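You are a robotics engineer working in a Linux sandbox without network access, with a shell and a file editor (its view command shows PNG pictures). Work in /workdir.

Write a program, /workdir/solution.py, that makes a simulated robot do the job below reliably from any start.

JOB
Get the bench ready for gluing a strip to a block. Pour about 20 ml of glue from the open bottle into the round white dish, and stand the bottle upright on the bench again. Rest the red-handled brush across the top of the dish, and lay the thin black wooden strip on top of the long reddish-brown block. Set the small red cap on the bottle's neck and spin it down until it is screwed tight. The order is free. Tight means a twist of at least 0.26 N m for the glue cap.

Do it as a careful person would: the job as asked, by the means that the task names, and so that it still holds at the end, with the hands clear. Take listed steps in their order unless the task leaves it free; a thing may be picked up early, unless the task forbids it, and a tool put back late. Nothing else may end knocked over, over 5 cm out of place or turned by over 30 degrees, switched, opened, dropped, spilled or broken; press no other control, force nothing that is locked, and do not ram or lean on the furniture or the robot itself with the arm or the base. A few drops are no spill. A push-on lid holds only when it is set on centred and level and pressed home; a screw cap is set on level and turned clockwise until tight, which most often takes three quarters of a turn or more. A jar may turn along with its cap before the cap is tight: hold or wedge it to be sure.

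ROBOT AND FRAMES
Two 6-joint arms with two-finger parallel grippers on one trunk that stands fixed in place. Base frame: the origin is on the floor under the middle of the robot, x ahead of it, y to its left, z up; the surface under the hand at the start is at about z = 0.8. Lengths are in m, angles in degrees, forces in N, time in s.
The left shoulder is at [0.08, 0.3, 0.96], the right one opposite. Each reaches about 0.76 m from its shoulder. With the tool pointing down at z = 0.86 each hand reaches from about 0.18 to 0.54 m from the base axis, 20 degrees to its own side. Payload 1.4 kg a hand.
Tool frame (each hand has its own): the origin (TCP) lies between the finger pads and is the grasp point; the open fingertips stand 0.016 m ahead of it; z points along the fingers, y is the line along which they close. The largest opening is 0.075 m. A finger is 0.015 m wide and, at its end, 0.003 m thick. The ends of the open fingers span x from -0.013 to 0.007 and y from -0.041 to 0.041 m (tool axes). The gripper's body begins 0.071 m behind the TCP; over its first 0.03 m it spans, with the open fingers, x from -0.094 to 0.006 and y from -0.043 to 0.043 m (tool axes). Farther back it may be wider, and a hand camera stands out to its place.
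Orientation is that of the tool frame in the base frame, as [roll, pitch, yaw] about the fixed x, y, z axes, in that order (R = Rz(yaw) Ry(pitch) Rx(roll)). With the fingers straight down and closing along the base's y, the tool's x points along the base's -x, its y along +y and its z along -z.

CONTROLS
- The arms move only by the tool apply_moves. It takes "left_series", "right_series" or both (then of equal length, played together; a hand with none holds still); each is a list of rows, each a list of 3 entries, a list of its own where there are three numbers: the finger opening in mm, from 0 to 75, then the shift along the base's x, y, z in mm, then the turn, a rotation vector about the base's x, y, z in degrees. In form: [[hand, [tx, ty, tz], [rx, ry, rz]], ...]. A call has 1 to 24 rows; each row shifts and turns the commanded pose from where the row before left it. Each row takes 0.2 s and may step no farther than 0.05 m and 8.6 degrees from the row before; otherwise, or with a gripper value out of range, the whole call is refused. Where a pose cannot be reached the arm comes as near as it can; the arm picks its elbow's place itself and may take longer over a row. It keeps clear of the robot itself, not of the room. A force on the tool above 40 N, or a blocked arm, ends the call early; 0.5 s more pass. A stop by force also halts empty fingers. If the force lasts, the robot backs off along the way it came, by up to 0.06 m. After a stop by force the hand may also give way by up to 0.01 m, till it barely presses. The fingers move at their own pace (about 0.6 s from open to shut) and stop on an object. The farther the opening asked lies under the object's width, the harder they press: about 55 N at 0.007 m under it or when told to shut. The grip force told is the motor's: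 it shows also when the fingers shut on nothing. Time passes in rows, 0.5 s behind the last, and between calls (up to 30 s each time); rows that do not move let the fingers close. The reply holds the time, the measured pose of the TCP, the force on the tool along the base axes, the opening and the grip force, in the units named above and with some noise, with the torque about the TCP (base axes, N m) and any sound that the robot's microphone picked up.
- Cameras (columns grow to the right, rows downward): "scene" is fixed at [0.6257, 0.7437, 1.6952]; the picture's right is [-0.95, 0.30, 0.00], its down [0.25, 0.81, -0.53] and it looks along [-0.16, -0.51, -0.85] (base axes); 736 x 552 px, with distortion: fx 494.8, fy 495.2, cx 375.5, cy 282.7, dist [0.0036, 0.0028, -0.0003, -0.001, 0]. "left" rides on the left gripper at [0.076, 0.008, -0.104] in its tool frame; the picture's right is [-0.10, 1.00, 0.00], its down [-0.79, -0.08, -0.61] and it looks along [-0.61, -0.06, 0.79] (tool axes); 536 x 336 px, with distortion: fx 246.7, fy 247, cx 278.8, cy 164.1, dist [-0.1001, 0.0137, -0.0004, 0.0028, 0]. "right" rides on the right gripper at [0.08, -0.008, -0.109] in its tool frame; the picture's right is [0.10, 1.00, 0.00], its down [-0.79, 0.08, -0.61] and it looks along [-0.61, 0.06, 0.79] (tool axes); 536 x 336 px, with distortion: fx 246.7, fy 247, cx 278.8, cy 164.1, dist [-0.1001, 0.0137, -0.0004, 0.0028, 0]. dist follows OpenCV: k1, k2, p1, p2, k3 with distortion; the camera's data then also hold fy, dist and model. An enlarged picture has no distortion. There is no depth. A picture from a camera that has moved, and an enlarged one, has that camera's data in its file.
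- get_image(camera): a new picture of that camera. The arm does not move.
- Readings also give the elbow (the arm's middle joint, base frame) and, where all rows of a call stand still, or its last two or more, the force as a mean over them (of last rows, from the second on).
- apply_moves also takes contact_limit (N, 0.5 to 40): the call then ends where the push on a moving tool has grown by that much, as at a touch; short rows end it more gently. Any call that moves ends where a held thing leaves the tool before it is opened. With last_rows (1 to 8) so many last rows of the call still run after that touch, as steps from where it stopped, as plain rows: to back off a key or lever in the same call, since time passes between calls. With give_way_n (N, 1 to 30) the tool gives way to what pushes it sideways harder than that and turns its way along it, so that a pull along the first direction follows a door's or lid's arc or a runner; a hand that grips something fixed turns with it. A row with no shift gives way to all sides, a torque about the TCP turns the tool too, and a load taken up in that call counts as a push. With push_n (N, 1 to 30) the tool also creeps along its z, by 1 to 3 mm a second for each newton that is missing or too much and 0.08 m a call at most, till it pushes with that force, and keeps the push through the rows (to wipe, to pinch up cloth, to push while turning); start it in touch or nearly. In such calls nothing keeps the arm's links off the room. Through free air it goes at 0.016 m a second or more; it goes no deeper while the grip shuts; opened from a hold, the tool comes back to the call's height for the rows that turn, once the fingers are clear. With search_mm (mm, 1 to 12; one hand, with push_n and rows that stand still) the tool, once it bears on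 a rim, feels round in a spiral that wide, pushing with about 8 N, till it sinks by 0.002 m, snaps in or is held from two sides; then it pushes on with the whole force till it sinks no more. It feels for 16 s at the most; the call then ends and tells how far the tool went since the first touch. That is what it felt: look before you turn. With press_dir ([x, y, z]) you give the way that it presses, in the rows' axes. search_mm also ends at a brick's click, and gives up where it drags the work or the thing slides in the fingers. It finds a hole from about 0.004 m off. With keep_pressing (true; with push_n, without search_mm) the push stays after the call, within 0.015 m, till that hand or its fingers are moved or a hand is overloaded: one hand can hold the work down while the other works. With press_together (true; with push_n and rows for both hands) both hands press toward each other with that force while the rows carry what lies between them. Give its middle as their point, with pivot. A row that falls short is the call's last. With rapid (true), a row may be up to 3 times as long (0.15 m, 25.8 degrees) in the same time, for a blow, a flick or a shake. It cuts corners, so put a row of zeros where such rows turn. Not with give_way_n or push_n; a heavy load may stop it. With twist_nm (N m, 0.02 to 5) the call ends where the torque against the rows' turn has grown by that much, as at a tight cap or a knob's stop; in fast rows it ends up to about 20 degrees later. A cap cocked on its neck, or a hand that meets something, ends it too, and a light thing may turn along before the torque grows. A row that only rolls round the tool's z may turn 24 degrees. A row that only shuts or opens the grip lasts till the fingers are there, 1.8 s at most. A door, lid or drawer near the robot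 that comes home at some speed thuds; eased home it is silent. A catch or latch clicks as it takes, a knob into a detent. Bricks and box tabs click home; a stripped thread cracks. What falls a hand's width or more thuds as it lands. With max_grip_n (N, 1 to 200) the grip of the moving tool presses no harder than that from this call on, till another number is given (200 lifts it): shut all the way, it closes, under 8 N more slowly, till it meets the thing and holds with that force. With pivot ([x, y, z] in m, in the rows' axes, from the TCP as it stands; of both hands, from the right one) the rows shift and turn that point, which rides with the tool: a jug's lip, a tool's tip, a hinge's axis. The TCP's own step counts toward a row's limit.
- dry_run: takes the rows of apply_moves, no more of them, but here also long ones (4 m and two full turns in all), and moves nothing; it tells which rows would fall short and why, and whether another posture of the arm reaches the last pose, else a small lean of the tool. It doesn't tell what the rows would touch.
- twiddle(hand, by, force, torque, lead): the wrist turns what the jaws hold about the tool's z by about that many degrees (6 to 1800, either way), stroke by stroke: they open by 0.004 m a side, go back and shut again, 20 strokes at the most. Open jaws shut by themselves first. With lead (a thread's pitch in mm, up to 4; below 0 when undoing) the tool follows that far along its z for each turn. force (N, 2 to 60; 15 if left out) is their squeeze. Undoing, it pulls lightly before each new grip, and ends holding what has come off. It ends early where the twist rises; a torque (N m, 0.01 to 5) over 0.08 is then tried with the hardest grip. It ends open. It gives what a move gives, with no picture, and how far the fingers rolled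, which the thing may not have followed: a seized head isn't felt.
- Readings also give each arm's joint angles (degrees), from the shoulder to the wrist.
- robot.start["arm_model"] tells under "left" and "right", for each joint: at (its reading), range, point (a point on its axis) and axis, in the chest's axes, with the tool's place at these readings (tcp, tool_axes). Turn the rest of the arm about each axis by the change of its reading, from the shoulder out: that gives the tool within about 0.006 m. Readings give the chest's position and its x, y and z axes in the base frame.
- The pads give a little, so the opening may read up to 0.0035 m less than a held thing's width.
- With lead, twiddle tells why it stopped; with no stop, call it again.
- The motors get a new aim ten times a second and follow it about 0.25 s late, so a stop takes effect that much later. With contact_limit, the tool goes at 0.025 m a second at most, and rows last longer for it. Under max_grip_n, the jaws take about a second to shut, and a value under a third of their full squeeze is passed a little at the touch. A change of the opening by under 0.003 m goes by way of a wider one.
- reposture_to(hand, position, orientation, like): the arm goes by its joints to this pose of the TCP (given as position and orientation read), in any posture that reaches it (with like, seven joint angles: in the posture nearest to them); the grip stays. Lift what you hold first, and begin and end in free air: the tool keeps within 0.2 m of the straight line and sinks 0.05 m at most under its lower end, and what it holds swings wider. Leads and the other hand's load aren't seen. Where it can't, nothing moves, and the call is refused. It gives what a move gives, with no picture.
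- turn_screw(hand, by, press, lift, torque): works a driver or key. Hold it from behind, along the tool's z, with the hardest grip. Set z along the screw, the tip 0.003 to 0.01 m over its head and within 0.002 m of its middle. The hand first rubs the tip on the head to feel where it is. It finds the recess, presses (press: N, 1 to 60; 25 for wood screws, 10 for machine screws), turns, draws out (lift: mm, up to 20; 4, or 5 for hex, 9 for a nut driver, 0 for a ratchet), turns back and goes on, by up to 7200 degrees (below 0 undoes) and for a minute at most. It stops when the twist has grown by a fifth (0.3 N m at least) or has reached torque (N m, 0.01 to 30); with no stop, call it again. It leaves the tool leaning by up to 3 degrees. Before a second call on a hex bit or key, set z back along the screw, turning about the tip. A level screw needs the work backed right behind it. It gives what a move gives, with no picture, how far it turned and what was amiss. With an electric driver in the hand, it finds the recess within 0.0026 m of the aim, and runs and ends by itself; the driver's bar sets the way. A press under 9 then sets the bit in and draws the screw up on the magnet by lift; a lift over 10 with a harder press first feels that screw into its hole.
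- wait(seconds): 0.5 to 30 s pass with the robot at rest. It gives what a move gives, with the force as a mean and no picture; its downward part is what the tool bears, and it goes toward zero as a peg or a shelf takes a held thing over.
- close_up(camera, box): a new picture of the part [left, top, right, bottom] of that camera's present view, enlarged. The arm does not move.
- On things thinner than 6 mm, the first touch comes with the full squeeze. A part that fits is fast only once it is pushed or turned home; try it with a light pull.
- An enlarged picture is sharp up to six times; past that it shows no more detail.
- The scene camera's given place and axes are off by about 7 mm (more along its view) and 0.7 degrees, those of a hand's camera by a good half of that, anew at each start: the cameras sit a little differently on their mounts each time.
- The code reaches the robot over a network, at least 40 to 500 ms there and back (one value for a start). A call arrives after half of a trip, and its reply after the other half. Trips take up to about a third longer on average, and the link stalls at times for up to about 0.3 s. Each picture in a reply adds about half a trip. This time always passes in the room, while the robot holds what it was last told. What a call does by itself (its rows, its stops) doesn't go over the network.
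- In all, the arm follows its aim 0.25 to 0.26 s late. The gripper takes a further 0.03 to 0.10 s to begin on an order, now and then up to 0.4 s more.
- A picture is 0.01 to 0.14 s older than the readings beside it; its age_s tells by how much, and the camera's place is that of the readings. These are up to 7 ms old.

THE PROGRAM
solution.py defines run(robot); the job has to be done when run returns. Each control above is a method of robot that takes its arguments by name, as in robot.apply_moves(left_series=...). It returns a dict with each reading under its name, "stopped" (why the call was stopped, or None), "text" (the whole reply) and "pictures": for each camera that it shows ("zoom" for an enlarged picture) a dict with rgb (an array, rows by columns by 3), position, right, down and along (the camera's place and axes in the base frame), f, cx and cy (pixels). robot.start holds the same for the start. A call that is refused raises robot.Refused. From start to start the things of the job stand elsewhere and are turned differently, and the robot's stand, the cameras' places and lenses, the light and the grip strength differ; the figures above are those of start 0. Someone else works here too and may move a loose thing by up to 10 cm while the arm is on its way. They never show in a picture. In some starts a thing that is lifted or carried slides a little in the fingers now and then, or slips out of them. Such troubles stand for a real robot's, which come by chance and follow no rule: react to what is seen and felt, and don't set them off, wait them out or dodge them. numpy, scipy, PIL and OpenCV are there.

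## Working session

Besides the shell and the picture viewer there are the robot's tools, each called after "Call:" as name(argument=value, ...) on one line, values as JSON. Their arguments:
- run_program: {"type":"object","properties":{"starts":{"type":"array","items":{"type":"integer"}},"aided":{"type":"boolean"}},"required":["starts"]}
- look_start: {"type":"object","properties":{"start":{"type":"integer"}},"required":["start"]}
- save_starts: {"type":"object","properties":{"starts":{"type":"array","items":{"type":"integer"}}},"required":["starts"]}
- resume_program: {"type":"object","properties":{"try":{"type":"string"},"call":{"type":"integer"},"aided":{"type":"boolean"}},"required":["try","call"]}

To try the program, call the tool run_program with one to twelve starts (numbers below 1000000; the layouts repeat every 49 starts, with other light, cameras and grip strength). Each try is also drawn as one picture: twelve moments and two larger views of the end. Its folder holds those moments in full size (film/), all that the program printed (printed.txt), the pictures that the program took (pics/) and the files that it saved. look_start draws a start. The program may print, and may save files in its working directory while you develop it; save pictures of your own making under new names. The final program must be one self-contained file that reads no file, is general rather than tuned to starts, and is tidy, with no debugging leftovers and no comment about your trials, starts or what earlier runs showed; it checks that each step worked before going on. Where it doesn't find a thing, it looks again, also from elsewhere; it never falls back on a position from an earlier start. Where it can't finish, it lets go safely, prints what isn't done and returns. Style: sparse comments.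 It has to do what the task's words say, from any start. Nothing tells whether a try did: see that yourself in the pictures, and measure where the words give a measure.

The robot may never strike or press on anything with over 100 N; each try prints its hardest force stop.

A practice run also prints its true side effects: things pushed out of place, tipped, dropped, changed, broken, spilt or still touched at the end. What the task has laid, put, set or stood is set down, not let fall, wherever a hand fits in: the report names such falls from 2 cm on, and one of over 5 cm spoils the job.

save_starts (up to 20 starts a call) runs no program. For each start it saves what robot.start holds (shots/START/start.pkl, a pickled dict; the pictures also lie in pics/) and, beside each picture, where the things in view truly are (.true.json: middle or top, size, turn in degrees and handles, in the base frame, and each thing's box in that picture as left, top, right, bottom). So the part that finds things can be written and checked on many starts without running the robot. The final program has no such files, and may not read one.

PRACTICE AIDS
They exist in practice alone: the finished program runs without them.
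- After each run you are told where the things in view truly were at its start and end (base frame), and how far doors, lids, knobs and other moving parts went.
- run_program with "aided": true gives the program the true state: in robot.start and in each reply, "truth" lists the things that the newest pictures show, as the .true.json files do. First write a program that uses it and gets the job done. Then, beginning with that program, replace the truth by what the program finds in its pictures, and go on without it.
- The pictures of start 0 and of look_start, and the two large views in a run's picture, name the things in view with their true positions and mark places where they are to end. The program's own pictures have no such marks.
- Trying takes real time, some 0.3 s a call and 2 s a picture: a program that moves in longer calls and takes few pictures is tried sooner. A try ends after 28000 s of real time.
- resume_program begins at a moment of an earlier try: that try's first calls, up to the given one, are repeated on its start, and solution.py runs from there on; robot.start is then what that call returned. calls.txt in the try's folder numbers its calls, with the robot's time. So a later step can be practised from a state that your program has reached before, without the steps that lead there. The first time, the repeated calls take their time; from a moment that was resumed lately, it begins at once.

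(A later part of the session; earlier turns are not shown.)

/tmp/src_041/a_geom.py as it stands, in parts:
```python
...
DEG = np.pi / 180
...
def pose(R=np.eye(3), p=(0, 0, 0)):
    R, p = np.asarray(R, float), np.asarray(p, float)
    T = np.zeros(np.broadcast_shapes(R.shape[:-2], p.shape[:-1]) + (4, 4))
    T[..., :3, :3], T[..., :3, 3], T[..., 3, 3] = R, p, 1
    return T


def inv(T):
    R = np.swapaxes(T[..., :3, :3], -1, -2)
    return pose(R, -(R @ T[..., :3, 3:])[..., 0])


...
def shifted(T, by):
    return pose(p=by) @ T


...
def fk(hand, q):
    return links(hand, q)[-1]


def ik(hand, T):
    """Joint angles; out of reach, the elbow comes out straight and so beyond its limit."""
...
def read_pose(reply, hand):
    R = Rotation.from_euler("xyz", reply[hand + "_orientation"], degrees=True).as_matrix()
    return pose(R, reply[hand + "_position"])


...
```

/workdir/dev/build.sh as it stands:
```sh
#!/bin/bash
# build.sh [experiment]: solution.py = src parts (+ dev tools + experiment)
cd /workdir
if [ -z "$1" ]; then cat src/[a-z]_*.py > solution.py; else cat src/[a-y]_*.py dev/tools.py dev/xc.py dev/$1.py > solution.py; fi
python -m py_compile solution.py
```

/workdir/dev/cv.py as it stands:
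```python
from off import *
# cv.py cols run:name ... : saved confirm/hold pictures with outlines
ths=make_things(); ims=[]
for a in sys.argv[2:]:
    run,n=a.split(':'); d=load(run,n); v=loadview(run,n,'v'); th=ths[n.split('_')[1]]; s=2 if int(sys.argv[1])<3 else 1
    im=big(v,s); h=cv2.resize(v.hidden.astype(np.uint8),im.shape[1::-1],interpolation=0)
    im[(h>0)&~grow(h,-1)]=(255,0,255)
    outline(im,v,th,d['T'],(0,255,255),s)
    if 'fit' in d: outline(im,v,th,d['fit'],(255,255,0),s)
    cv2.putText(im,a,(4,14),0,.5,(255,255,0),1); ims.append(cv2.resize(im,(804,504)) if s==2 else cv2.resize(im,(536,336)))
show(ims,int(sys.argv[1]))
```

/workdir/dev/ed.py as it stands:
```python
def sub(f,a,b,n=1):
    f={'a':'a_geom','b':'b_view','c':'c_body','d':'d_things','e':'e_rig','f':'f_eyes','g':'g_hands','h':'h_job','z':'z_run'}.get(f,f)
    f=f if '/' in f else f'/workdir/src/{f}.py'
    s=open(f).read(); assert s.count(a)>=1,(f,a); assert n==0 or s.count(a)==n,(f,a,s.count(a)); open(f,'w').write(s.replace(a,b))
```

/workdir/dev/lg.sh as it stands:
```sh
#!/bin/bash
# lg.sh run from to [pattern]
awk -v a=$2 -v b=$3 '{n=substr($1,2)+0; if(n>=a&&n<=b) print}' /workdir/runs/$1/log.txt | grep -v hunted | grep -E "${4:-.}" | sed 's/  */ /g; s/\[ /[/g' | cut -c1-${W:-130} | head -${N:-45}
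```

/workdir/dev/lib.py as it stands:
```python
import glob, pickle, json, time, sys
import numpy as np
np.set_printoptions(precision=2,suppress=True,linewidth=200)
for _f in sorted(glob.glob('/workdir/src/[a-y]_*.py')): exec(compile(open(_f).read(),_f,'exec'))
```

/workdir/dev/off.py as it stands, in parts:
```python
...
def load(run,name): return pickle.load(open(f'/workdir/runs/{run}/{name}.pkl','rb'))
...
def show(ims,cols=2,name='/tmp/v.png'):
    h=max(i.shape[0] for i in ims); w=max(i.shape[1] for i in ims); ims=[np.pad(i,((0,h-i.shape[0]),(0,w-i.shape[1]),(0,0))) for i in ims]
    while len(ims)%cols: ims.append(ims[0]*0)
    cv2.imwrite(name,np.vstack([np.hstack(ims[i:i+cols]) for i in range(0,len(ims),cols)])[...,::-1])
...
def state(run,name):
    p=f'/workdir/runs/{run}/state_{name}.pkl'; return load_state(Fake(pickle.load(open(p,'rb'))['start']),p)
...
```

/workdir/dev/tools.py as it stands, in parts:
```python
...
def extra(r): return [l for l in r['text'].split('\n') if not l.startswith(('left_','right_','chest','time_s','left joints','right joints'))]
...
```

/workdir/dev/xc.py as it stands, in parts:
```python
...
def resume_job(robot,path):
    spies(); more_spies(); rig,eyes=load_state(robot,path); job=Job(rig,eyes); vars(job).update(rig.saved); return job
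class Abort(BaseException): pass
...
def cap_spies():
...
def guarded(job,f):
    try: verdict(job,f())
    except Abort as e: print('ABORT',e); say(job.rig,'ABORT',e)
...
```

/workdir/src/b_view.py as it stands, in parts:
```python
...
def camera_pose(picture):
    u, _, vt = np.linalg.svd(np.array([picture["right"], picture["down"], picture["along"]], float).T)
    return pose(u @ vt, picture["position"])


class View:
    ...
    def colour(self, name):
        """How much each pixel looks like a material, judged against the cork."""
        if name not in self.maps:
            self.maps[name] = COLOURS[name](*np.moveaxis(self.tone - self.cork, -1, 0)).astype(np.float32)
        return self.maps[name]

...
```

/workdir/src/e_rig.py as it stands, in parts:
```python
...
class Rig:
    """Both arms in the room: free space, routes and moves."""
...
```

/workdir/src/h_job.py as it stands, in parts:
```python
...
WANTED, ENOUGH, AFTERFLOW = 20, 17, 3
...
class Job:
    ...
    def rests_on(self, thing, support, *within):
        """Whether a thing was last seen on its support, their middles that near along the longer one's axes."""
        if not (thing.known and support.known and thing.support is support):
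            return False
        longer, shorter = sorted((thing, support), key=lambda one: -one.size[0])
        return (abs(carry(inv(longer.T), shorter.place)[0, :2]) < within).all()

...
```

```bash
cd /workdir/dev; python cv.py 2 044_start72:c123_strip 044_start76:c68_strip 044_start83:c156_strip 044_start83:c174_strip; grep -h "confirm strip" ../runs/044_start{72,76,83,80}/log.txt | sed 's/  */ /g' | cut -c1-120 | head -30
```

```text
[66 131s] confirm strip 0.98 1.02 bare 0.15 [2.1 0.4 0.5] -0d lean 0/0 was [1.5 0.6 0.5] -0d lean 0/0
[72 142s] confirm strip 1.00 1.00 bare 0.17 [2.4 0.8 0.5] -1d lean 0/0 was [1.5 0.6 0.5] -0d lean 0/0
[123 227s] confirm strip 0.97 0.60 bare 0.40 [ 3.2 -2. 0.5] -0d lean 0/0 was [1.5 0.6 0.5] -0d lean 0/0
[126 231s] confirm strip 0.84 0.58 bare 0.41 [ 3.5 -2.2 0.5] -1d lean 0/0 was [2. 1.5 0.5] -0d lean 0/0
[145 257s] confirm strip 0.94 0.60 bare 0.40 [ 3.2 -2.2 0.5] 1d lean 0/0 was [2. 1.5 0.5] -0d lean 0/0
[157 273s] confirm strip 1.00 0.56 bare 0.40 [ 3.5 -2.4 0.5] 0d lean 0/0 was [2. 1.6 0.5] -0d lean 0/0
[175 302s] confirm strip 0.88 0.97 bare 0.26 [2.4 1. 0.5] 0d lean 0/0 was [2. 1.6 0.5] -0d lean 0/0
[267 493s] confirm strip 0.96 1.02 bare 0.11 [2. 0.6 0.5] 0d lean 0/0 was [2. 1.6 0.5] -0d lean 0/0
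[25 45s] confirm strip 0.00 0.02 bare 1.00 [-3.4 55.8 0.5] 3d lean 0/0 was [-3.4 55.8 0.5] 3d lean 0/0
[47 76s] confirm strip 0.95 0.92 bare 0.10 [ 2.2 -0.6 0.5] -0d lean 0/0 was [ 2.3 -0.8 0.5] 0d lean 0/0
[68 115s] confirm strip 1.00 1.02 bare 0.25 [ 1.3 -0.3 0.5] -0d lean 0/0 was [ 2.2 -0.6 0.5] -0d lean 0/0
[71 120s] confirm strip 0.00 0.02 bare 0.92 [-79.3 -73.7 0.5] -84d lean 0/0 was [-79.3 -73.7 0.5] -84d lean 0/0
[121 179s] confirm strip 0.25 0.30 bare 0.43 [-79.2 -79.2 0.5] -90d lean 0/0 was [-79.3 -73.7 0.5] -84d lean 0/0
[138 210s] confirm strip 0.99 0.91 bare 0.30 [ 1.2 -0.7 0.5] -1d lean 0/0 was [1.6 0.3 0.5] -2d lean 0/0
[141 213s] confirm strip 0.97 0.88 bare 0.30 [ 1.3 -0.8 0.5] -0d lean 0/0 was [ 1.5 -0.6 0.5] -0d lean 0/0
[160 234s] confirm strip 0.98 0.85 bare 0.33 [ 1.3 -0.9 0.5] -0d lean 0/0 was [ 1.5 -0.6 0.5] -0d lean 0/0
[246 406s] confirm strip 0.96 0.97 bare 0.31 [ 1.6 -0.1 0.5] -0d lean 0/0 was [ 1.5 -0.6 0.5] -0d lean 0/0
[256 417s] confirm strip 0.98 0.98 bare 0.29 [1.9 0. 0.5] -0d lean 0/0 was [ 1.6 -0.5 0.5] -0d lean 0/0
[156 269s] confirm strip 0.64 0.81 bare 0.22 [-2.6 17.1 0.5] -1d lean 0/0 was [2.7 2. 0.5] -0d lean 0/0
[160 275s] confirm strip 0.74 0.75 bare 0.24 [-2.2 21.4 0.5] -1d lean 0/0 was [2.7 2. 0.5] -0d lean 0/0
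[174 297s] confirm strip 0.70 0.69 bare 0.26 [-1.6 21.4 0.5] -5d lean 0/0 was [2.7 2. 0.5] -0d lean 0/0
[347 604s] confirm strip 0.41 1.01 bare 0.00 [-108.4 37.7 0.5] 60d lean 0/0 was [-106. 36.6 0.5] 57d lean 0/0
[362 633s] confirm strip 0.22 0.47 bare 0.01 [-101.6 25.1 0.5] 50d lean 0/0 was [-106. 36.6 0.5] 57d lean 0/0
[364 638s] confirm strip 0.19 0.50 bare 0.01 [-105. 16.5 0.5] 46d lean 0/0 was [-106. 36.6 0.5] 57d lean 0/0
[366 640s] confirm strip 0.20 0.60 bare 0.01 [-105.5 16.6 0.5] 48d lean 0/0 was [-106. 36.6 0.5] 57d lean 0/0
[371 649s] confirm strip 0.17 0.53 bare 0.01 [-103.5 16.6 0.5] 50d lean 0/0 was [-106. 36.6 0.5] 57d lean 0/0
[375 661s] confirm strip 0.39 0.80 bare 0.02 [-102.2 42.8 0.5] 50d lean 0/0 was [-106. 36.6 0.5] 57d lean 0/0
[388 686s] confirm strip 0.60 0.98 bare 0.00 [-107.3 23.1 0.5] 58d lean 0/0 was [-108.5 36.2 0.5] 57d lean 0/0
[396 697s] confirm strip 0.44 1.01 bare 0.00 [-112.6 27.7 0.5] 60d lean 0/0 was [-110.3 24. 0.5] 59d lean 0/0
[407 720s] confirm strip 0.38 0.16 bare 0.01 [-104.9 21.9 0.5] 61d lean 0/0 was [-110.3 24. 0.5] 59d lean 0/0
```

View /tmp/v.png

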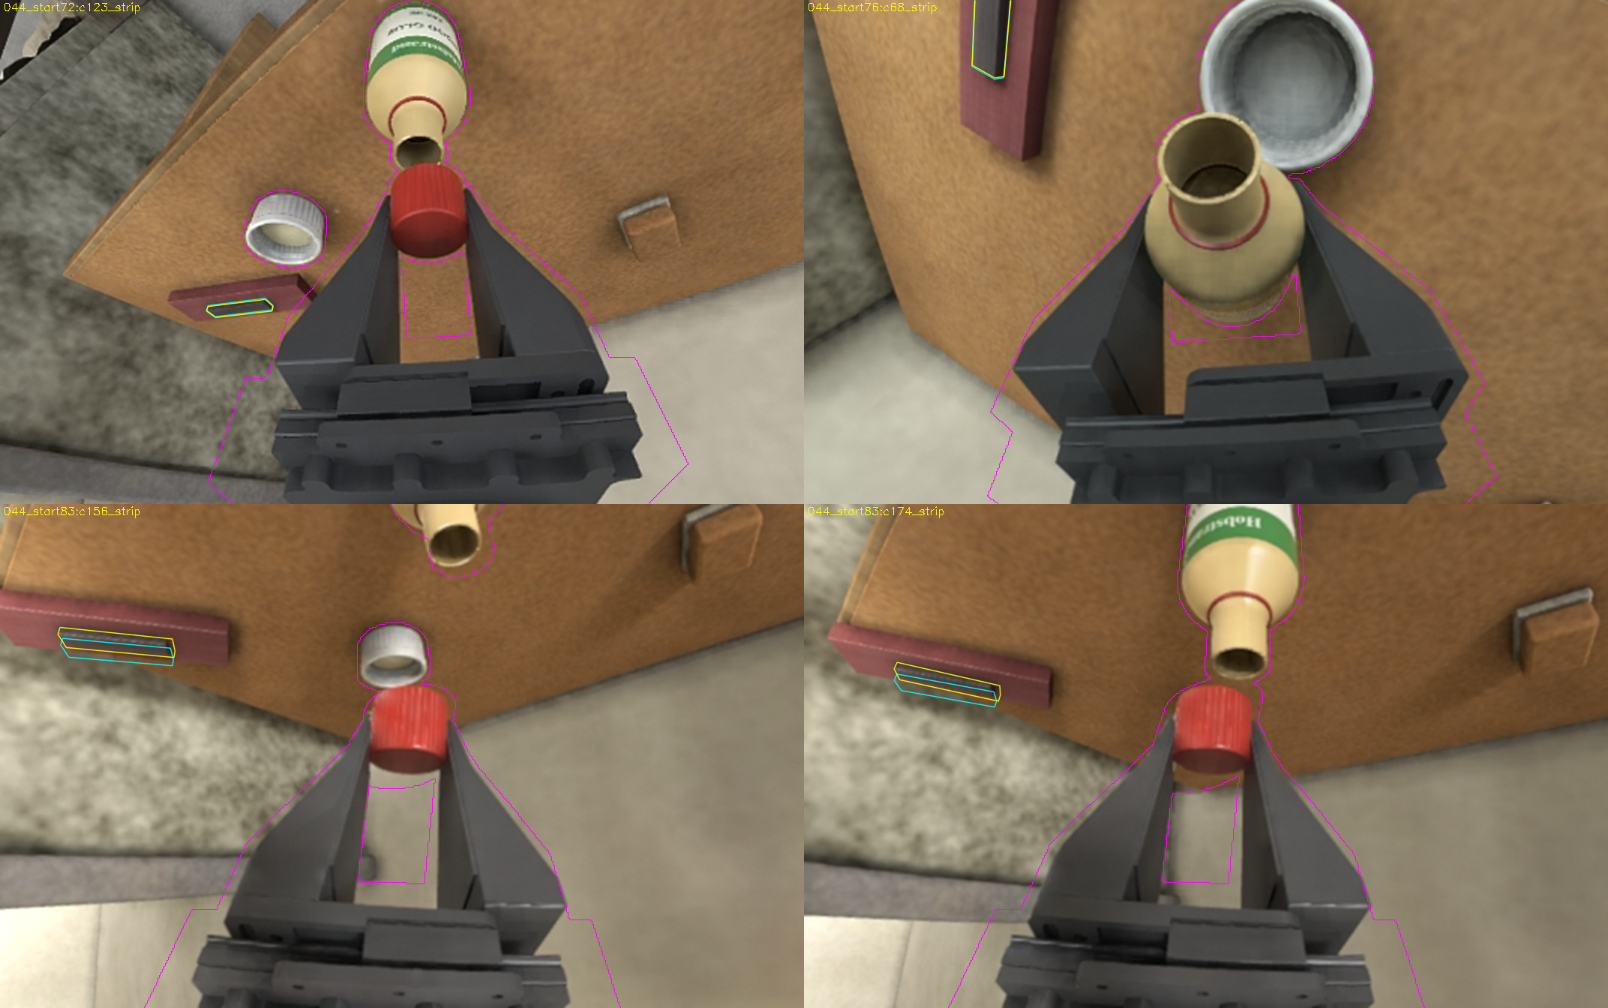

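```bash
cd /workdir/dev; W=150 N=60 ./lg.sh 044_start83 136 192; sed -n 140,222p ../src/b_view.py
```

```text
[139 235s] released right
[139 235s] END pour
[139 235s] BEGIN set_cap
[145 252s] confirm brush 0.61 0.84 bare 0.03 [-1.8 -2.9 0. ] 0d lean 0/0 was [4.1 1.8 0. ] -0d lean 0/0
[152 262s] hold cap 0.95 change [0.1 0.1 -0.4] [0. 2. 0.] belief [1.9 -0.2 -0.1] lean 0/0 w 0.0277
[152 262s] grasp right cap tilt 30 x -1 True [1.9 -0.2 0. ] lean 0/0 w 0.0277 drift [1.8 -1.4 0.1]
[154 264s] hold cap 0.74 change [0.1 -0.5 0.2] [0. -1. 0.] belief [2.2 -0.4 -1.2] lean 0/0 w 0.0277
[154 264s] confirm brush 0.50 0.81 bare 0.03 [-1.3 -2.9 0. ] 1d lean 0/0 was [4.1 1.8 0. ] -0d lean 0/0
[156 269s] not located
[156 269s] hold cap 0.36 change [-0.2 -0.4 -1.2] [-0. 0. -0.] belief [0.4 -2.6 -2.2] lean 0/10 w 0.0277
[156 269s] confirm dish 1.00 1.01 bare 0.00 [-9.4 5.3 0.5] lean 0/0 was [0.5 1.6 0.5] lean 0/0
[156 269s] confirm block 0.72 0.86 bare 0.01 [-8.4 10.7 0. ] -1d lean 0/0 was [0.6 0.7 0. ] -0d lean 0/0
[156 269s] confirm strip 0.64 0.81 bare 0.22 [-2.6 17.1 0.5] -1d lean 0/0 was [2.7 2. 0.5] -0d lean 0/0
[157 269s] seek strip False [2.7 2. 0.5] -0d lean 0/0
[157 269s] confirm felt 0.88 0.79 bare 0.00 [-4.9 -5.5 0. ] -0d lean 0/0 was [0.6 0.1 0. ] -0d lean 0/0
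[158 269s] confirm dish 1.00 1.02 bare 0.00 [1. 1.7 0.5] lean 0/0 was [-9.4 5.3 0.5] lean 0/0
[160 275s] not located
[160 275s] hold cap 0.45 change [-0.1 -0.6 -0.7] [-0. -0. -0.] belief [-0.6 -0.6 -1.6] lean 0/1 w 0.0277
[160 275s] confirm bottle 0.86 1.00 bare 0.08 [-3.9 2.7 0. ] lean 0/0 was [1.6 -0.7 0. ] lean 0/0
[160 275s] confirm strip 0.74 0.75 bare 0.24 [-2.2 21.4 0.5] -1d lean 0/0 was [2.7 2. 0.5] -0d lean 0/0
[161 275s] seek strip False [2.7 2. 0.5] -0d lean 0/0
[161 275s] confirm felt 0.91 0.90 bare 0.00 [-5.4 -0.4 0. ] -0d lean 0/0 was [0.6 0.1 0. ] -0d lean 0/0
[168 288s] peck true [-0.9 -8.6] belief [-6. -11.1] z 13 9.8 tilt 1 0
[169 289s] step 6.1 lag 3.4 btilt 0 1
[169 289s] peck true [-0.3 -7.8] belief [-5.6 -10.9] z 9 6.1 tilt 1 0
[170 291s] step 1.7 lag 2.4 btilt 0 1
[170 291s] peck true [-0.2 -9.2] belief [-5.2 -12.3] z 5 1.7 tilt 1 0
[171 293s] step -1.5 lag 2.8 btilt 0 1
[172 294s] step -3.2 lag 4.6 btilt 0 2
[174 297s] not located
[174 297s] hold cap 0.36 change [0.2 -1.4 1.5] [-0. -0. 0.] belief [-1.8 -1.7 -1.4] lean 0/1 w 0.0277
[174 297s] confirm strip 0.70 0.69 bare 0.26 [-1.6 21.4 0.5] -5d lean 0/0 was [2.7 2. 0.5] -0d lean 0/0
[175 297s] seek strip True [-106. 36.6 0.5] 57d lean 0/0
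[175 297s] confirm felt 0.97 0.98 bare 0.00 [-5.4 -0.1 0. ] 0d lean 0/0 was [0.6 0.1 0. ] -0d lean 0/0
[182 309s] peck true [0.5 -9.9] belief [-4.7 -11.7] z 13 10.1 tilt 1 0
[183 310s] step 7.6 lag 4.9 btilt 0 1
[185 312s] hold cap 0.29 change [-0.9 2.5 -1. ] [0. 0. -0.] belief [0.5 -7.5 -1. ] lean 0/1 w 0.0277
[185 312s] confirm bottle 0.93 1.00 bare 0.07 [-0.8 -2.8 0. ] lean 0/0 was [-4.2 2.7 0. ] lean 0/0
[192 325s] peck true [-9.1 -13. ] belief [-11.2 -15.1] z 16 14.7 tilt 2 0
    def __init__(self):
        self.grain = np.zeros(self.SHAPE, np.float32)
        self.known = np.zeros(self.SHAPE, bool)

    def flatten(self, view, reach):
        height, width = view.shape
        u, v = mesh(np.linspace(0, width - 1, 12), np.linspace(0, height - 1, 12))
        seen = on_plane(view.T, view.rays(np.c_[u, v]))[:, :2]
        seen = np.clip(seen, view.T[:2, 3] - reach, view.T[:2, 3] + reach)
        low = np.clip((seen.min(0) - self.ORIGIN) / self.CELL, 0, np.array(self.SHAPE) - 60).astype(int)
        high = np.clip((seen.max(0) - self.ORIGIN) / self.CELL, low + 60, self.SHAPE).astype(int)
        i, j = np.mgrid[low[0]:high[0], low[1]:high[1]]
        points = np.dstack([self.ORIGIN[0] + i * self.CELL, self.ORIGIN[1] + j * self.CELL, np.full(i.shape, BENCH)])
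        uv = view.project(points).astype(np.float32)
        away = points - view.T[:3, 3]
        distance = np.linalg.norm(away, axis=-1)
        good = view.inside(uv) & (distance < reach) & (-away[..., 2] > 0.24 * distance)
        cork = cv2.GaussianBlur(view.colour("cork") * ~view.hidden, (0, 0), 1)
        weight = grow(good & (cv2.remap(cork, uv, None, cv2.INTER_LINEAR) > 0.6), -3).astype(np.float32)
        fine = max(view.scale(points[good].mean(0)) * self.CELL if good.any() else 1, 0.6)
        light = cv2.GaussianBlur(np.log(view.rgb.sum(-1, dtype=np.float32) + 10), (0, 0), 0.5 * fine)
        light = cv2.remap(light, uv, None, cv2.INTER_LINEAR)

        def mean(image, sigma):
            return cv2.GaussianBlur(image * weight, (0, 0), sigma) / (cv2.GaussianBlur(weight, (0, 0), sigma) + 1e-3)
        grain = mean(light, 1) - mean(light, 5)
        return low, grain / (np.sqrt(mean(grain * grain, 7)) + 2e-3) * weight, weight > 0

    def add(self, view, reach):
        (i, j), grain, good = self.flatten(view, reach)
        area = np.s_[i:i + grain.shape[0], j:j + grain.shape[1]]
        fresh = good & ~self.known[area]
        self.grain[area][fresh] = grain[fresh]
        self.known[area] |= good

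    def match(self, view, search):
        """Rays of the view and the map's points that show the same grain."""
        low, grain, good = self.flatten(view, 0.5)
        h, far = self.HALF, self.HALF + search
        cover = cv2.blur(good.astype(np.float32), (2 * h + 1, 2 * h + 1), borderType=cv2.BORDER_CONSTANT)
        stride = int(np.clip(np.sqrt((cover > 0.8).sum() / 90), 9, 40))
        pairs = []
        for i, j in np.argwhere(cover[::stride, ::stride] > 0.8) * stride:
            m, n = low + (i, j)
            if min(i, j) < h or i + h >= good.shape[0] or j + h >= good.shape[1]:
                continue
            if min(m, n) < far or m + far >= self.SHAPE[0] or n + far >= self.SHAPE[1]:
                continue
            c = cv2.matchTemplate(self.grain[m - far:m + far + 1, n - far:n + far + 1] + 1e-2,
                                  grain[i - h:i + h + 1, j - h:j + h + 1], cv2.TM_CCORR_NORMED)
            _, peak, _, (x, y) = cv2.minMaxLoc(c)
            if peak > 0.5 and 0 < x < 2 * search and 0 < y < 2 * search:
                dy = 0.5 * (c[y - 1, x] - c[y + 1, x]) / min(c[y - 1, x] - 2 * peak + c[y + 1, x], -1e-6)
                dx = 0.5 * (c[y, x - 1] - c[y, x + 1]) / min(c[y, x - 1] - 2 * peak + c[y, x + 1], -1e-6)
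                pairs.append([m, n, m + y + dy - search, n + x + dx - search])
        if len(pairs) < 10:
            return None
        here, there = (self.ORIGIN + np.array(pairs).reshape(-1, 2, 2) * self.CELL).transpose(1, 0, 2)
        inliers = cv2.findHomography(here, there, cv2.RANSAC, 0.0025 if search > 8 else 0.001, maxIters=4000)[1]
        if inliers is None or inliers.sum() < max(10, 0.3 * len(here)):
            return None
        keep = inliers[:, 0] > 0
        here, there = (np.c_[p[keep], np.full(keep.sum(), BENCH)] for p in (here, there))
        rays = (here - view.T[:3, 3]) @ view.T[:3, :3]
        return rays / rays[:, 2:], there

    def locate(self, view, search):
        """Correct the view's pose; returns the matches, or None and leaves it as it was."""
        guess = view.T
        trust = np.repeat([0.2 / (search * self.CELL), 0.07 / (search * self.CELL)], 3)
        for radius in (search, 5) if search < 20 else (search, 8, 4):
            found = self.match(view, radius)
            if found is None:
                view.T = guess
                return None
            rays, points = found
            fit = least_squares(lambda x: np.r_[(on_plane(guess @ nudge(x), rays) - points)[:, :2].ravel() * 1e3,
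                                                x * trust * 10], np.zeros(6), x_scale=0.01, loss="soft_l1", f_scale=0.5)
            view.T = guess @ nudge(fit.x)
        view.located = True
        return found
```

```bash
cd /workdir/runs/044_start83; ls | grep -v "^[ch][0-9]" | head -30; sed -n 154,170p calls.txt | cut -c1-330; sed -n 1,200p /workdir/src/a_geom.py | sed -n 95,197p
```

```text
calls.txt
film
film.png
glue.pkl
log.txt
pics
printed.txt
solution.py
state_139_set_cap.pkl
state_18_lay_strip.pkl
state_357_lay_strip.pkl
state_372_lay_strip.pkl
state_385_lay_strip.pkl
state_403_lay_strip.pkl
state_411_set_cap.pkl
state_41_pour.pkl
state_445_tighten.pkl
state_512_rest_brush.pkl
154 264.8 s get_image
155 268.8 s apply_moves
156 269.2 s get_image
157 270.4 s close_up
158 271.3 s close_up
159 275.0 s apply_moves
160 275.3 s get_image
161 276.7 s close_up
162 279.1 s apply_moves
163 280.6 s apply_moves
164 282.0 s apply_moves
165 283.4 s apply_moves
166 284.8 s apply_moves
167 286.2 s apply_moves
168 287.7 s apply_moves
169 289.3 s apply_moves
170 290.9 s apply_moves
    return pose(rz(yaw), np.stack([x, y, z], -1))


def heading(T):
    return np.arctan2(T[..., 1, 0], T[..., 0, 0])


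def lean(T):
    return np.arccos(np.clip(T[..., 2, 2], -1, 1))


def wrap(angle):
    return (angle + np.pi) % (2 * np.pi) - np.pi


def unit(v):
    return v / np.maximum(np.linalg.norm(v, axis=-1, keepdims=True), 1e-12)


def mesh(*axes):
    return [a.ravel() for a in np.meshgrid(*axes, indexing="ij")]


def solve(misfit, spread, rounds=6):
    """Gauss-Newton for unknowns of a given spread about zero; large misfits count less in later rounds."""
    x = np.zeros(len(spread))
    for k in range(rounds):
        errors = misfit(x)
        weight = (1 + (k > 1) * (errors / 2) ** 2) ** -0.5
        slopes = np.array([misfit(x + step) - errors for step in np.diag(spread * 1e-3)]) * weight * 1e3
        x = x - spread * np.linalg.solve(slopes @ slopes.T + np.eye(len(x)), slopes @ (errors * weight) + x / spread)
    return x


def pointing(azimuth, tilt, side=0.0):
    """Tool axes: fingers down, swung by tilt toward azimuth (camera behind for tilt > 0)."""
    return rz(azimuth) @ rx(side) @ ry(np.pi - np.asarray(tilt, float))


# ---------------------------------------------------------------- kinematics

SIDE = {"left": 1, "right": -1}
UPPER_ARM, FOREARM, WRIST, ELBOW_BEND = 0.264, 0.2522, 0.074, 13.76 * DEG
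TOOL = np.array([0.044, 0.0, 0.1665])
LOW = np.array([-110, -85, 24, -88, -88, -118]) * DEG
HIGH = np.array([110, 115, 172, 88, 88, 118]) * DEG


def arm_base(hand):
    return np.array([0.06, 0.3 * SIDE[hand], 0.96])


def links(hand, q):
    """Shoulder, elbow, wrist pitch joint, wrist centre, wrist link axes and tool pose."""
    q = np.moveaxis(np.asarray(q, float), -1, 0)
    R = rz(q[0])
    shoulder = arm_base(hand) + 0.02 * R[..., 0]
    elbow = shoulder + UPPER_ARM * (R @ ry(q[1]))[..., 2]
    pitch = elbow + FOREARM * (R @ ry(q[1] + q[2] - ELBOW_BEND))[..., 2]
    W = R @ ry(q[1] + q[2] + q[3])
    centre = pitch + WRIST * W[..., 2]
    R = W @ rx(q[4]) @ rz(q[5])
    return shoulder, elbow, pitch, centre, W, pose(R, centre + R @ TOOL)


def fk(hand, q):
    return links(hand, q)[-1]


def ik(hand, T):
    """Joint angles; out of reach, the elbow comes out straight and so beyond its limit."""
    w = T[..., :3, 3] - T[..., :3, :3] @ TOOL - arm_base(hand)
    q0 = np.arctan2(w[..., 1], w[..., 0])
    M = rz(-q0) @ T[..., :3, :3]
    s = np.arctan2(M[..., 0, 2], M[..., 2, 2])
    s = np.where(s < -np.pi / 2, s + 2 * np.pi, s)
    r = np.hypot(w[..., 0], w[..., 1]) - 0.02 - WRIST * np.sin(s)
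    z = w[..., 2] - WRIST * np.cos(s)
    c = np.clip((r * r + z * z - UPPER_ARM ** 2 - FOREARM ** 2) / (2 * UPPER_ARM * FOREARM), -1, 1)
    e = np.arccos(c)
    q1 = np.arctan2(r, z) - np.arctan2(FOREARM * np.sin(e), UPPER_ARM + FOREARM * c)
    q2 = e + ELBOW_BEND
    return np.stack([q0, q1, q2, s - q1 - q2, -np.arcsin(np.clip(M[..., 1, 2], -1, 1)),
                     np.arctan2(M[..., 1, 0], M[..., 1, 1])], -1)


def slack(q):
    return np.minimum(q - LOW, HIGH - q).min(-1)


def read_pose(reply, hand):
    R = Rotation.from_euler("xyz", reply[hand + "_orientation"], degrees=True).as_matrix()
    return pose(R, reply[hand + "_position"])


def read_joints(reply, hand):
    q = ik(hand, read_pose(reply, hand))
    if q[2] > ELBOW_BEND + 6 * DEG and abs(q[4]) < 84 * DEG:
        return q
    a, s = np.array(reply[hand + "_joint angles"])[[0, 1, 3, 4, 5, 6]] * DEG, -SIDE[hand]
    return np.array([s * a[0], a[1], a[2], a[3], s * (a[4] - np.pi / 2), s * a[5]])
```

```bash
cd /workdir/dev; cat > /tmp/a.py <<'E'
from off import *
run='044_start83'
rig,eyes=state(run,'139_set_cap')
R=rig.arms['right']; print('offset',R.offset/DEG,'base',R.base,'sag',R.sag/DEG)
print('bottle',rig.things['bottle'].place,'cap',rig.things['cap'].place)
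for f in sorted(glob.glob(f'/workdir/runs/{run}/pics/*_right.json')):
    n=int(os.path.basename(f)[:3])
    if 150<n<200:
        d=json.load(open(f)); st=rig.robot.start
        m0=inv(read_pose(st,'right'))@camera_pose(st['pictures']['right'])
        T=camera_pose(d)@inv(m0); q=ik('right',T); print(n,q/DEG,T[:3,3]*1000)
E
python /tmp/a.py 2>&1 | tail -20 || true; cp /tmp/a.py a_tmp.py; python a_tmp.py; ls ../runs/044_start83/pics | sed -n 100,130p | tr '\n' ' '
```

```text
Traceback (most recent call last):
  File "/tmp/a.py", line 1, in <module>
    from off import *
ModuleNotFoundError: No module named 'off'
offset [ 0.1   0.12 -0.14 -4.4   0.96 -2.72] base [-0.02  0.    0.  ] sag [-0.05 -0.53  0.15 -0.3  -0.04 -0.01]
bottle [ 0.47 -0.11  0.8 ] cap [0.52 0.02 0.8 ]
161 [  3.16  49.28  80.44  55.02 -55.65  89.49] [ 485.97 -113.94  890.7 ]
168 [ -2.89  51.52  74.75  67.74 -57.22  79.75] [ 488.83 -158.04  905.69]
173 [37.7  54.04 42.88 63.29 16.16 36.86] [494.31   9.11 906.14]
175 [37.43 57.39 49.56 51.99 16.48 36.38] [508.5   15.26 850.52]
177 [36.42 59.41 50.11 49.84 16.28 35.66] [515.41   8.6  830.92]
183 [35.96 63.15 46.53 49.47 15.86 35.55] [524.55  11.18 815.11]
185 [35.77 62.45 41.7  55.13 15.69 35.81] [524.76   9.92 842.11]
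187 [24.59 22.9  76.05 61.33 24.92 63.24] [ 471.63 -149.6   990.26]
192 [27.44 35.73 64.54 70.79 26.31 67.93] [ 473.91 -127.    948.68]
140_zoom.png 142_zoom.json 142_zoom.png 144_zoom.json 144_zoom.png 146_zoom.json 146_zoom.png 148_zoom.json 148_zoom.png 150_zoom.json 150_zoom.png 154_zoom.json 154_zoom.png 161_right.json 161_right.png 168_right.json 168_right.png 173_right.json 173_right.png 175_right.json 175_right.png 177_right.json 177_right.png 183_right.json 183_right.png 185_right.json 185_right.png 187_right.json 187_right.png 188_zoom.json 188_zoom.png 
```

```bash
cd /workdir/dev; cat > x20.py <<'E'
def run(robot):
    job=resume_job(robot,'/workdir/runs/044_start83/state_139_set_cap.pkl'); rig=job.rig; cap_spies()
    play=Rig.play
    def p(s,paths,speed=1.,rest=0,touching=False):
        play(s,paths,speed,rest,touching)
        for a,path in paths.items():
            if a.held and s.robot.count>152:
                r=s.robot.last
                print(s.robot.count,'want',path[-1]/DEG,'short',(path[-1]-a.q)/DEG,'sag',a.sag/DEG,'F',r['right_ft_force'],extra(r)[:2])
                if s.robot.count>172: raise Abort('enough')
    Rig.play=p
    guarded(job,job.set_cap)
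E
./build.sh x20; head -3 ../runs/044_start83/calls.txt
```

```text
1 3.7 s apply_moves
2 4.1 s close_up
3 4.6 s close_up
```

Call:
resume_program(try="044_start83", call=139, aided=true)

```text
start 83: the program ran to its end; ended at 297 s after 34 calls; force stops 0; side effects: glue/cap is still touched; picture: runs/045_start83/film.png
truly, at the start (base frame, m): glue bottle middle [0.612, -0.163, 0.857], turned -89.0 degrees; glue dish middle [0.647, -0.268, 0.817], turned 176.0 degrees; cork-faced assembly bench top [0.64, 0.12, 0.8], turned -180.0 degrees; glue brush middle [0.533, 0.159, 0.808], turned -143.0 degrees; ebony strip middle [0.392, -0.19, 0.803], turned 96.0 degrees; mahogany block middle [0.438, -0.43, 0.809], turned -148.0 degrees; glue cap middle [0.52, 0.021, 0.812], turned -180.0 degrees; felt buffing block middle [0.69, 0.041, 0.815], turned -180.0 degrees
truly, at the end (base frame, m): glue bottle middle [0.471, -0.111, 0.857], turned -99.0 degrees; glue dish middle [0.647, -0.268, 0.817], turned 176.0 degrees; cork-faced assembly bench top [0.64, 0.12, 0.8], turned -180.0 degrees; glue brush middle [0.533, 0.159, 0.808], turned -143.0 degrees; ebony strip middle [0.437, -0.43, 0.821], turned 32.0 degrees; mahogany block middle [0.438, -0.43, 0.809], turned -148.0 degrees; glue cap middle [0.465, -0.12, 0.944], turned 140.0 degrees; felt buffing block middle [0.69, 0.041, 0.815], turned -180.0 degrees
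153 want [36.06 62.81 41.2  50.4  16.76 32.67] short [ 0.14  0.11 -0.34 -0.12  0.2   0.13] sag [ 0.1  -0.33  0.36 -0.08  0.17 -0.01] F [0.4, 0.6, -1.9] []
155 want [24.96 23.41 76.31 56.01 27.31 60.25] short [-0.02  0.41 -0.87  0.48  0.2   0.19] sag [ 0.09 -0.12 -0.31  0.2   0.27  0.08] F [3.7, 2.0, 1.3] []
159 want [27.72 35.73 65.69 64.78 28.13 64.75] short [-0.01  0.21  0.07 -0.03 -0.24 -0.11] sag [ 0.08 -0.01 -0.28  0.18  0.15  0.03] F [-4.5, -3.4, -1.7] []
162 want [29.21 32.67 71.43 61.22 31.6  65.66] short [ 0.01 -0.07 -0.09  0.38 -0.01  0.37] sag [ 0.09 -0.05 -0.32  0.37  0.15  0.21] F [2.3, 1.6, -0.3] []
163 want [29.21 32.68 72.21 60.43 31.6  65.66] short [-0.03 -0.12  0.33 -0.56  0.03 -0.46] sag [ 0.07 -0.11 -0.16  0.02  0.16 -0.05] F [-2.1, -2.3, 0.4] []
164 want [29.21 32.68 72.21 60.43 31.6  65.66] short [ 0.01 -0.03 -0.15  0.13  0.01  0.06] sag [ 0.07 -0.12 -0.24  0.08  0.17 -0.02] F [-4.1, -2.9, -1.4] []
165 want [29.21 32.68 72.21 60.43 31.6  65.66] short [ 0.03  0.03 -0.   -0.12 -0.11  0.06] sag [ 0.09 -0.11 -0.24  0.02  0.11  0.01] F [-1.1, -1.5, 0.7] []
166 want [29.21 32.68 72.21 60.43 31.6  65.66] short [-0.01  0.03 -0.23 -0.02 -0.05 -0.12] sag [ 0.08 -0.09 -0.35  0.    0.08 -0.05] F [-3.6, -3.3, -0.7] []
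167 want [29.21 32.68 72.21 60.43 31.6  65.66] short [ 0.07  0.01 -0.16  0.18  0.04 -0.1 ] sag [ 0.12 -0.09 -0.43  0.1   0.11 -0.09] F [-3.0, -2.0, -1.7] []
168 want [29.21 32.68 72.21 60.43 31.6  65.66] short [-0.04  0.12 -0.02  0.02 -0.03  0.03] sag [ 0.1  -0.03 -0.44  0.11  0.09 -0.08] F [-4.2, -3.8, -1.0] []
169 want [29.21 32.7  72.97 59.65 31.6  65.66] short [-0.07  0.12  0.41 -0.17 -0.06 -0.05] sag [ 0.1  -0.03 -0.44  0.11  0.09 -0.08] F [-2.0, -1.4, 1.1] []
170 want [29.3  32.63 70.36 62.39 31.63 65.75] short [-0.07  0.07 -0.8   0.83 -0.03 -0.18] sag [ 0.07  0.01 -1.05  0.74  0.07 -0.17] F [-2.3, -2.3, -1.3] []
172 want [29.35 32.56 71.59 61.25 31.64 65.81] short [ 0.02  0.23  0.5  -0.31 -0.03  0.22] sag [ 0.08  0.13 -0.75  0.58  0.06 -0.06] F [-3.9, -2.8, -1.2] []
173 want [29.35 32.57 72.37 60.46 31.64 65.81] short [-0.01 -0.02  0.76 -0.75 -0.07  0.06] sag [ 0.07  0.11 -0.19  0.04  0.02 -0.03] F [-2.4, -1.8, -0.2] []
ABORT enough
```

```bash
cd /workdir/dev; grep -n "def inv" -A6 ../src/a_geom.py; cat > a_tmp.py <<'E'
from off import *
for f in sorted(glob.glob('/workdir/runs/044_start*/state_*.pkl')):
    d=pickle.load(open(f,'rb')); e=[abs(a['drift'][:3,:3]@a['drift'][:3,:3].T-np.eye(3)).max() for a in d['arms'].values()]
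    t=max(abs(t['T'][:3,:3]@t['T'][:3,:3].T-np.eye(3)).max() for t in d['things'].values() if t['T'] is not None)
    if max(e)>1e-7 or t>1e-7: print(f[14:],'%.1e %.1e things %.1e'%(*e,t))
E
python a_tmp.py
```

```text
55:def inv(T):
56-    R = np.swapaxes(T[..., :3, :3], -1, -2)
57-    return pose(R, -(R @ T[..., :3, 3:])[..., 0])
58-
59-
60-def carry(T, points):
61-    return np.asarray(points) @ np.swapaxes(T[..., :3, :3], -1, -2) + T[..., None, :3, 3]
044_start74/state_126_set_cap.pkl 0.0e+00 1.8e-04 things 2.2e-16
044_start75/state_128_set_cap.pkl 0.0e+00 2.1e-04 things 2.2e-16
044_start75/state_184_tighten.pkl 0.0e+00 1.9e-03 things 2.2e-16
044_start75/state_254_rest_brush.pkl 4.8e-11 1.9e-03 things 4.4e-16
044_start78/state_111_set_cap.pkl 0.0e+00 1.7e-07 things 4.4e-16
044_start79/state_136_set_cap.pkl 0.0e+00 3.4e-04 things 4.4e-16
044_start79/state_177_tighten.pkl 0.0e+00 1.0e-03 things 4.4e-16
044_start79/state_244_rest_brush.pkl 2.5e-10 1.0e-03 things 4.4e-16
044_start80/state_103_set_cap.pkl 0.0e+00 1.4e-07 things 3.3e-16
044_start80/state_253_rest_brush.pkl 1.0e-07 4.4e-10 things 3.3e-16
044_start81/state_281_tighten.pkl 0.0e+00 1.9e-03 things 2.2e-16
044_start81/state_354_rest_brush.pkl 6.9e-12 1.9e-03 things 2.2e-16
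044_start83/state_139_set_cap.pkl 0.0e+00 1.8e-04 things 4.4e-16
```

```bash
cd /workdir/dev; cat > a_tmp.py <<'E'
from ed import sub
sub('e','''    def posture(self, T):
''','''    def drift_to(self, T):
        """The drift with which the present readings would mean this pose."""
        return inv(shifted(fk(self.hand, self.q), self.base)) @ T

    def posture(self, T):
''')
sub('f','drift = arm.drift @ inv(arm.T) @ clear.T @ inv(arm.mount)','drift = arm.drift_to(clear.T @ inv(arm.mount))')
sub('f','arm.drift = arm.drift @ inv(arm.T) @ shifted(arm.T, thing.place - T[:3, 3])','arm.drift = arm.drift_to(shifted(arm.T, thing.place - T[:3, 3]))')
sub('d','''view.colour("maroon") * (self.support is not None and not self.support.round))''','''0.35 * view.colour("maroon") * (self.support is not None and not self.support.round))''')
E
python a_tmp.py; ./build.sh x18; W=150 ./lg.sh 044_start76 60 125 "seek|confirm strip|hunted|grasp"; python - <<'E'
import pickle
d=pickle.load(open('/workdir/runs/044_start76/c68_strip.pkl','rb')); print(d['truth']['centre'])
import glob
d=pickle.load(open(glob.glob('/workdir/runs/044_start76/state_*_pour.pkl')[0],'rb')); print(d['low'],d['high'],d['truth']['cork-faced assembly bench'])
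E
python cv.py 2 044_start76:c71_strip 044_start76:c121_strip
```

```text
[61 104s] grasp left bottle tilt -55 x -1 True [1.8 -1. 0. ] lean 0/0 w 0.0521 drift [-3.8 -1.7 -1. ]
[68 115s] confirm strip 1.00 1.02 bare 0.25 [1.3 -0.3 0.5] -0d lean 0/0 was [2.2 -0.6 0.5] -0d lean 0/0
[69 115s] seek strip True [-79.3 -73.7 0.5] -84d lean 0/0
[71 120s] confirm strip 0.00 0.02 bare 0.92 [-79.3 -73.7 0.5] -84d lean 0/0 was [-79.3 -73.7 0.5] -84d lean 0/0
[72 120s] seek strip False [-79.3 -73.7 0.5] -84d lean 0/0
[121 179s] confirm strip 0.25 0.30 bare 0.43 [-79.2 -79.2 0.5] -90d lean 0/0 was [-79.3 -73.7 0.5] -84d lean 0/0
[122 179s] seek strip True [1.6 0.3 0.5] -2d lean 0/0
[123 181s] grasp right strip tilt 0 x 0 False [1.6 0.3 0.5] -2d lean 0/0 w 0.0439 drift [-0.6 -1.9 -0.1]
[0.376, -0.289, 0.821]
[ 0.305 -0.55 ] [0.88  0.685] {'name': 'cork-faced assembly bench', 'top': [0.59, 0.07, 0.8], 'size': [0.58, 1.24], 'yaw': -180.0}
```

View /tmp/v.png

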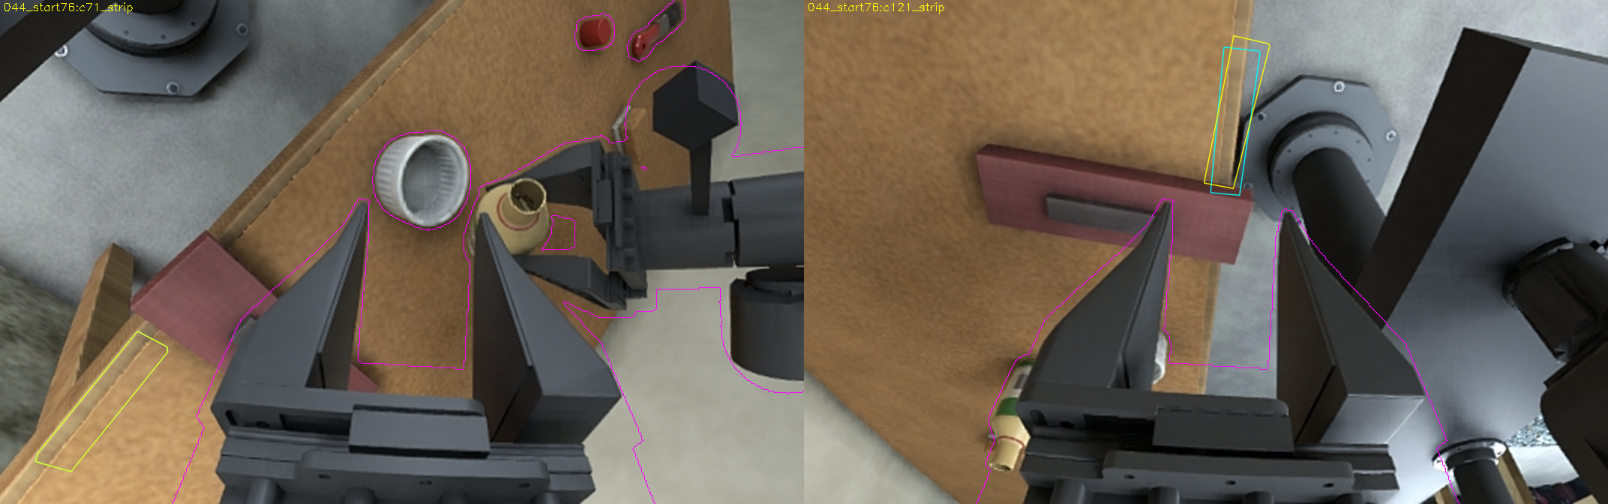

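```bash
cd /workdir/dev; cat > a_tmp.py <<'E'
from ed import sub
sub('f','''                    merit = edged * np.sqrt(fit) * len(showing) ** 0.15
''','''                    merit = edged * np.sqrt(fit) * len(showing) ** 0.15
                elif T[0, 3] < self.rig.low[0] + 0.012:
                    merit *= 0.6
''')
sub('h','''        capped = self.rests_on(self.cap, self.bottle, 0.008, 0.008)
        self.tight &= capped or not (self.cap.known and self.bottle.known)
''','''        capped = self.cap.support is self.bottle
        self.tight &= capped or not self.cap.known
''')
sub('h','capped),\n','capped or self.tight),\n')
sub('h','WANTED, ENOUGH, AFTERFLOW = 20, 17, 3','WANTED, ENOUGH, AFTERFLOW = 20, 17, 2.2')
E
python a_tmp.py; ./build.sh x18; grep glue ../runs/044_start83/log.txt | sed 's/  */ /g' | awk '{printf "%s%s@%s ",$1,$4,$6}'; echo; ls ../runs/044_start83/pics | grep zoom.png | sed -n 8,40p | tr '\n' ' '
```

```text
[920.0@48.9 [968.2@77.8 [980.0@77.8 [1006.8@80.1 [1027.3@81.0 [1048.1@81.6 [1068.2@82.6 [1088.5@84.0 [1102.7@84.8 [1125.6@86.2 [11412.0@87.1 [11614.1@87.0 [11814.1@87.6 [12014.6@88.1 [12215.6@88.0 [12417.2@88.2 [12718.8@68.5 
129_zoom.png 131_zoom.png 133_zoom.png 135_zoom.png 137_zoom.png 140_zoom.png 142_zoom.png 144_zoom.png 146_zoom.png 148_zoom.png 150_zoom.png 154_zoom.png 188_zoom.png 190_zoom.png 193_zoom.png 208_zoom.png 371_zoom.png 383_zoom.png 409_zoom.png 410_zoom.png 458_zoom.png 
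```

```bash
cd /workdir/dev; ls ../runs/044_start83/pics | grep png | sed -n 40,62p | tr '\n' ' '; python - <<'E'
from off import *
fs=sorted(glob.glob('/workdir/runs/044_start83/pics/*_zoom.png'),key=lambda f:int(os.path.basename(f).split('_')[0]))
fs=[f for f in fs if 100<int(os.path.basename(f).split('_')[0])<156]
print([os.path.basename(f)[:3] for f in fs])
ims=[]
for f in [fs[k] for k in (0,1,2,3,5,7,8,9,11)]:
    im=cv2.resize(cv2.imread(f)[...,::-1].copy(),(536,336)); cv2.putText(im,os.path.basename(f),(4,14),0,.5,(255,255,0),1); ims.append(im)
show(ims,3)
E
```

```text
118_right.png 120_zoom.png 122_zoom.png 124_zoom.png 126_zoom.png 129_zoom.png 131_zoom.png 133_zoom.png 135_zoom.png 137_zoom.png 140_zoom.png 142_zoom.png 144_zoom.png 146_zoom.png 148_zoom.png 150_zoom.png 154_zoom.png 161_right.png 168_right.png 173_right.png 175_right.png 177_right.png 183_right.png ['115', '120', '122', '124', '126', '129', '131', '133', '135', '137', '140', '142', '144', '146', '148', '150', '154']
```

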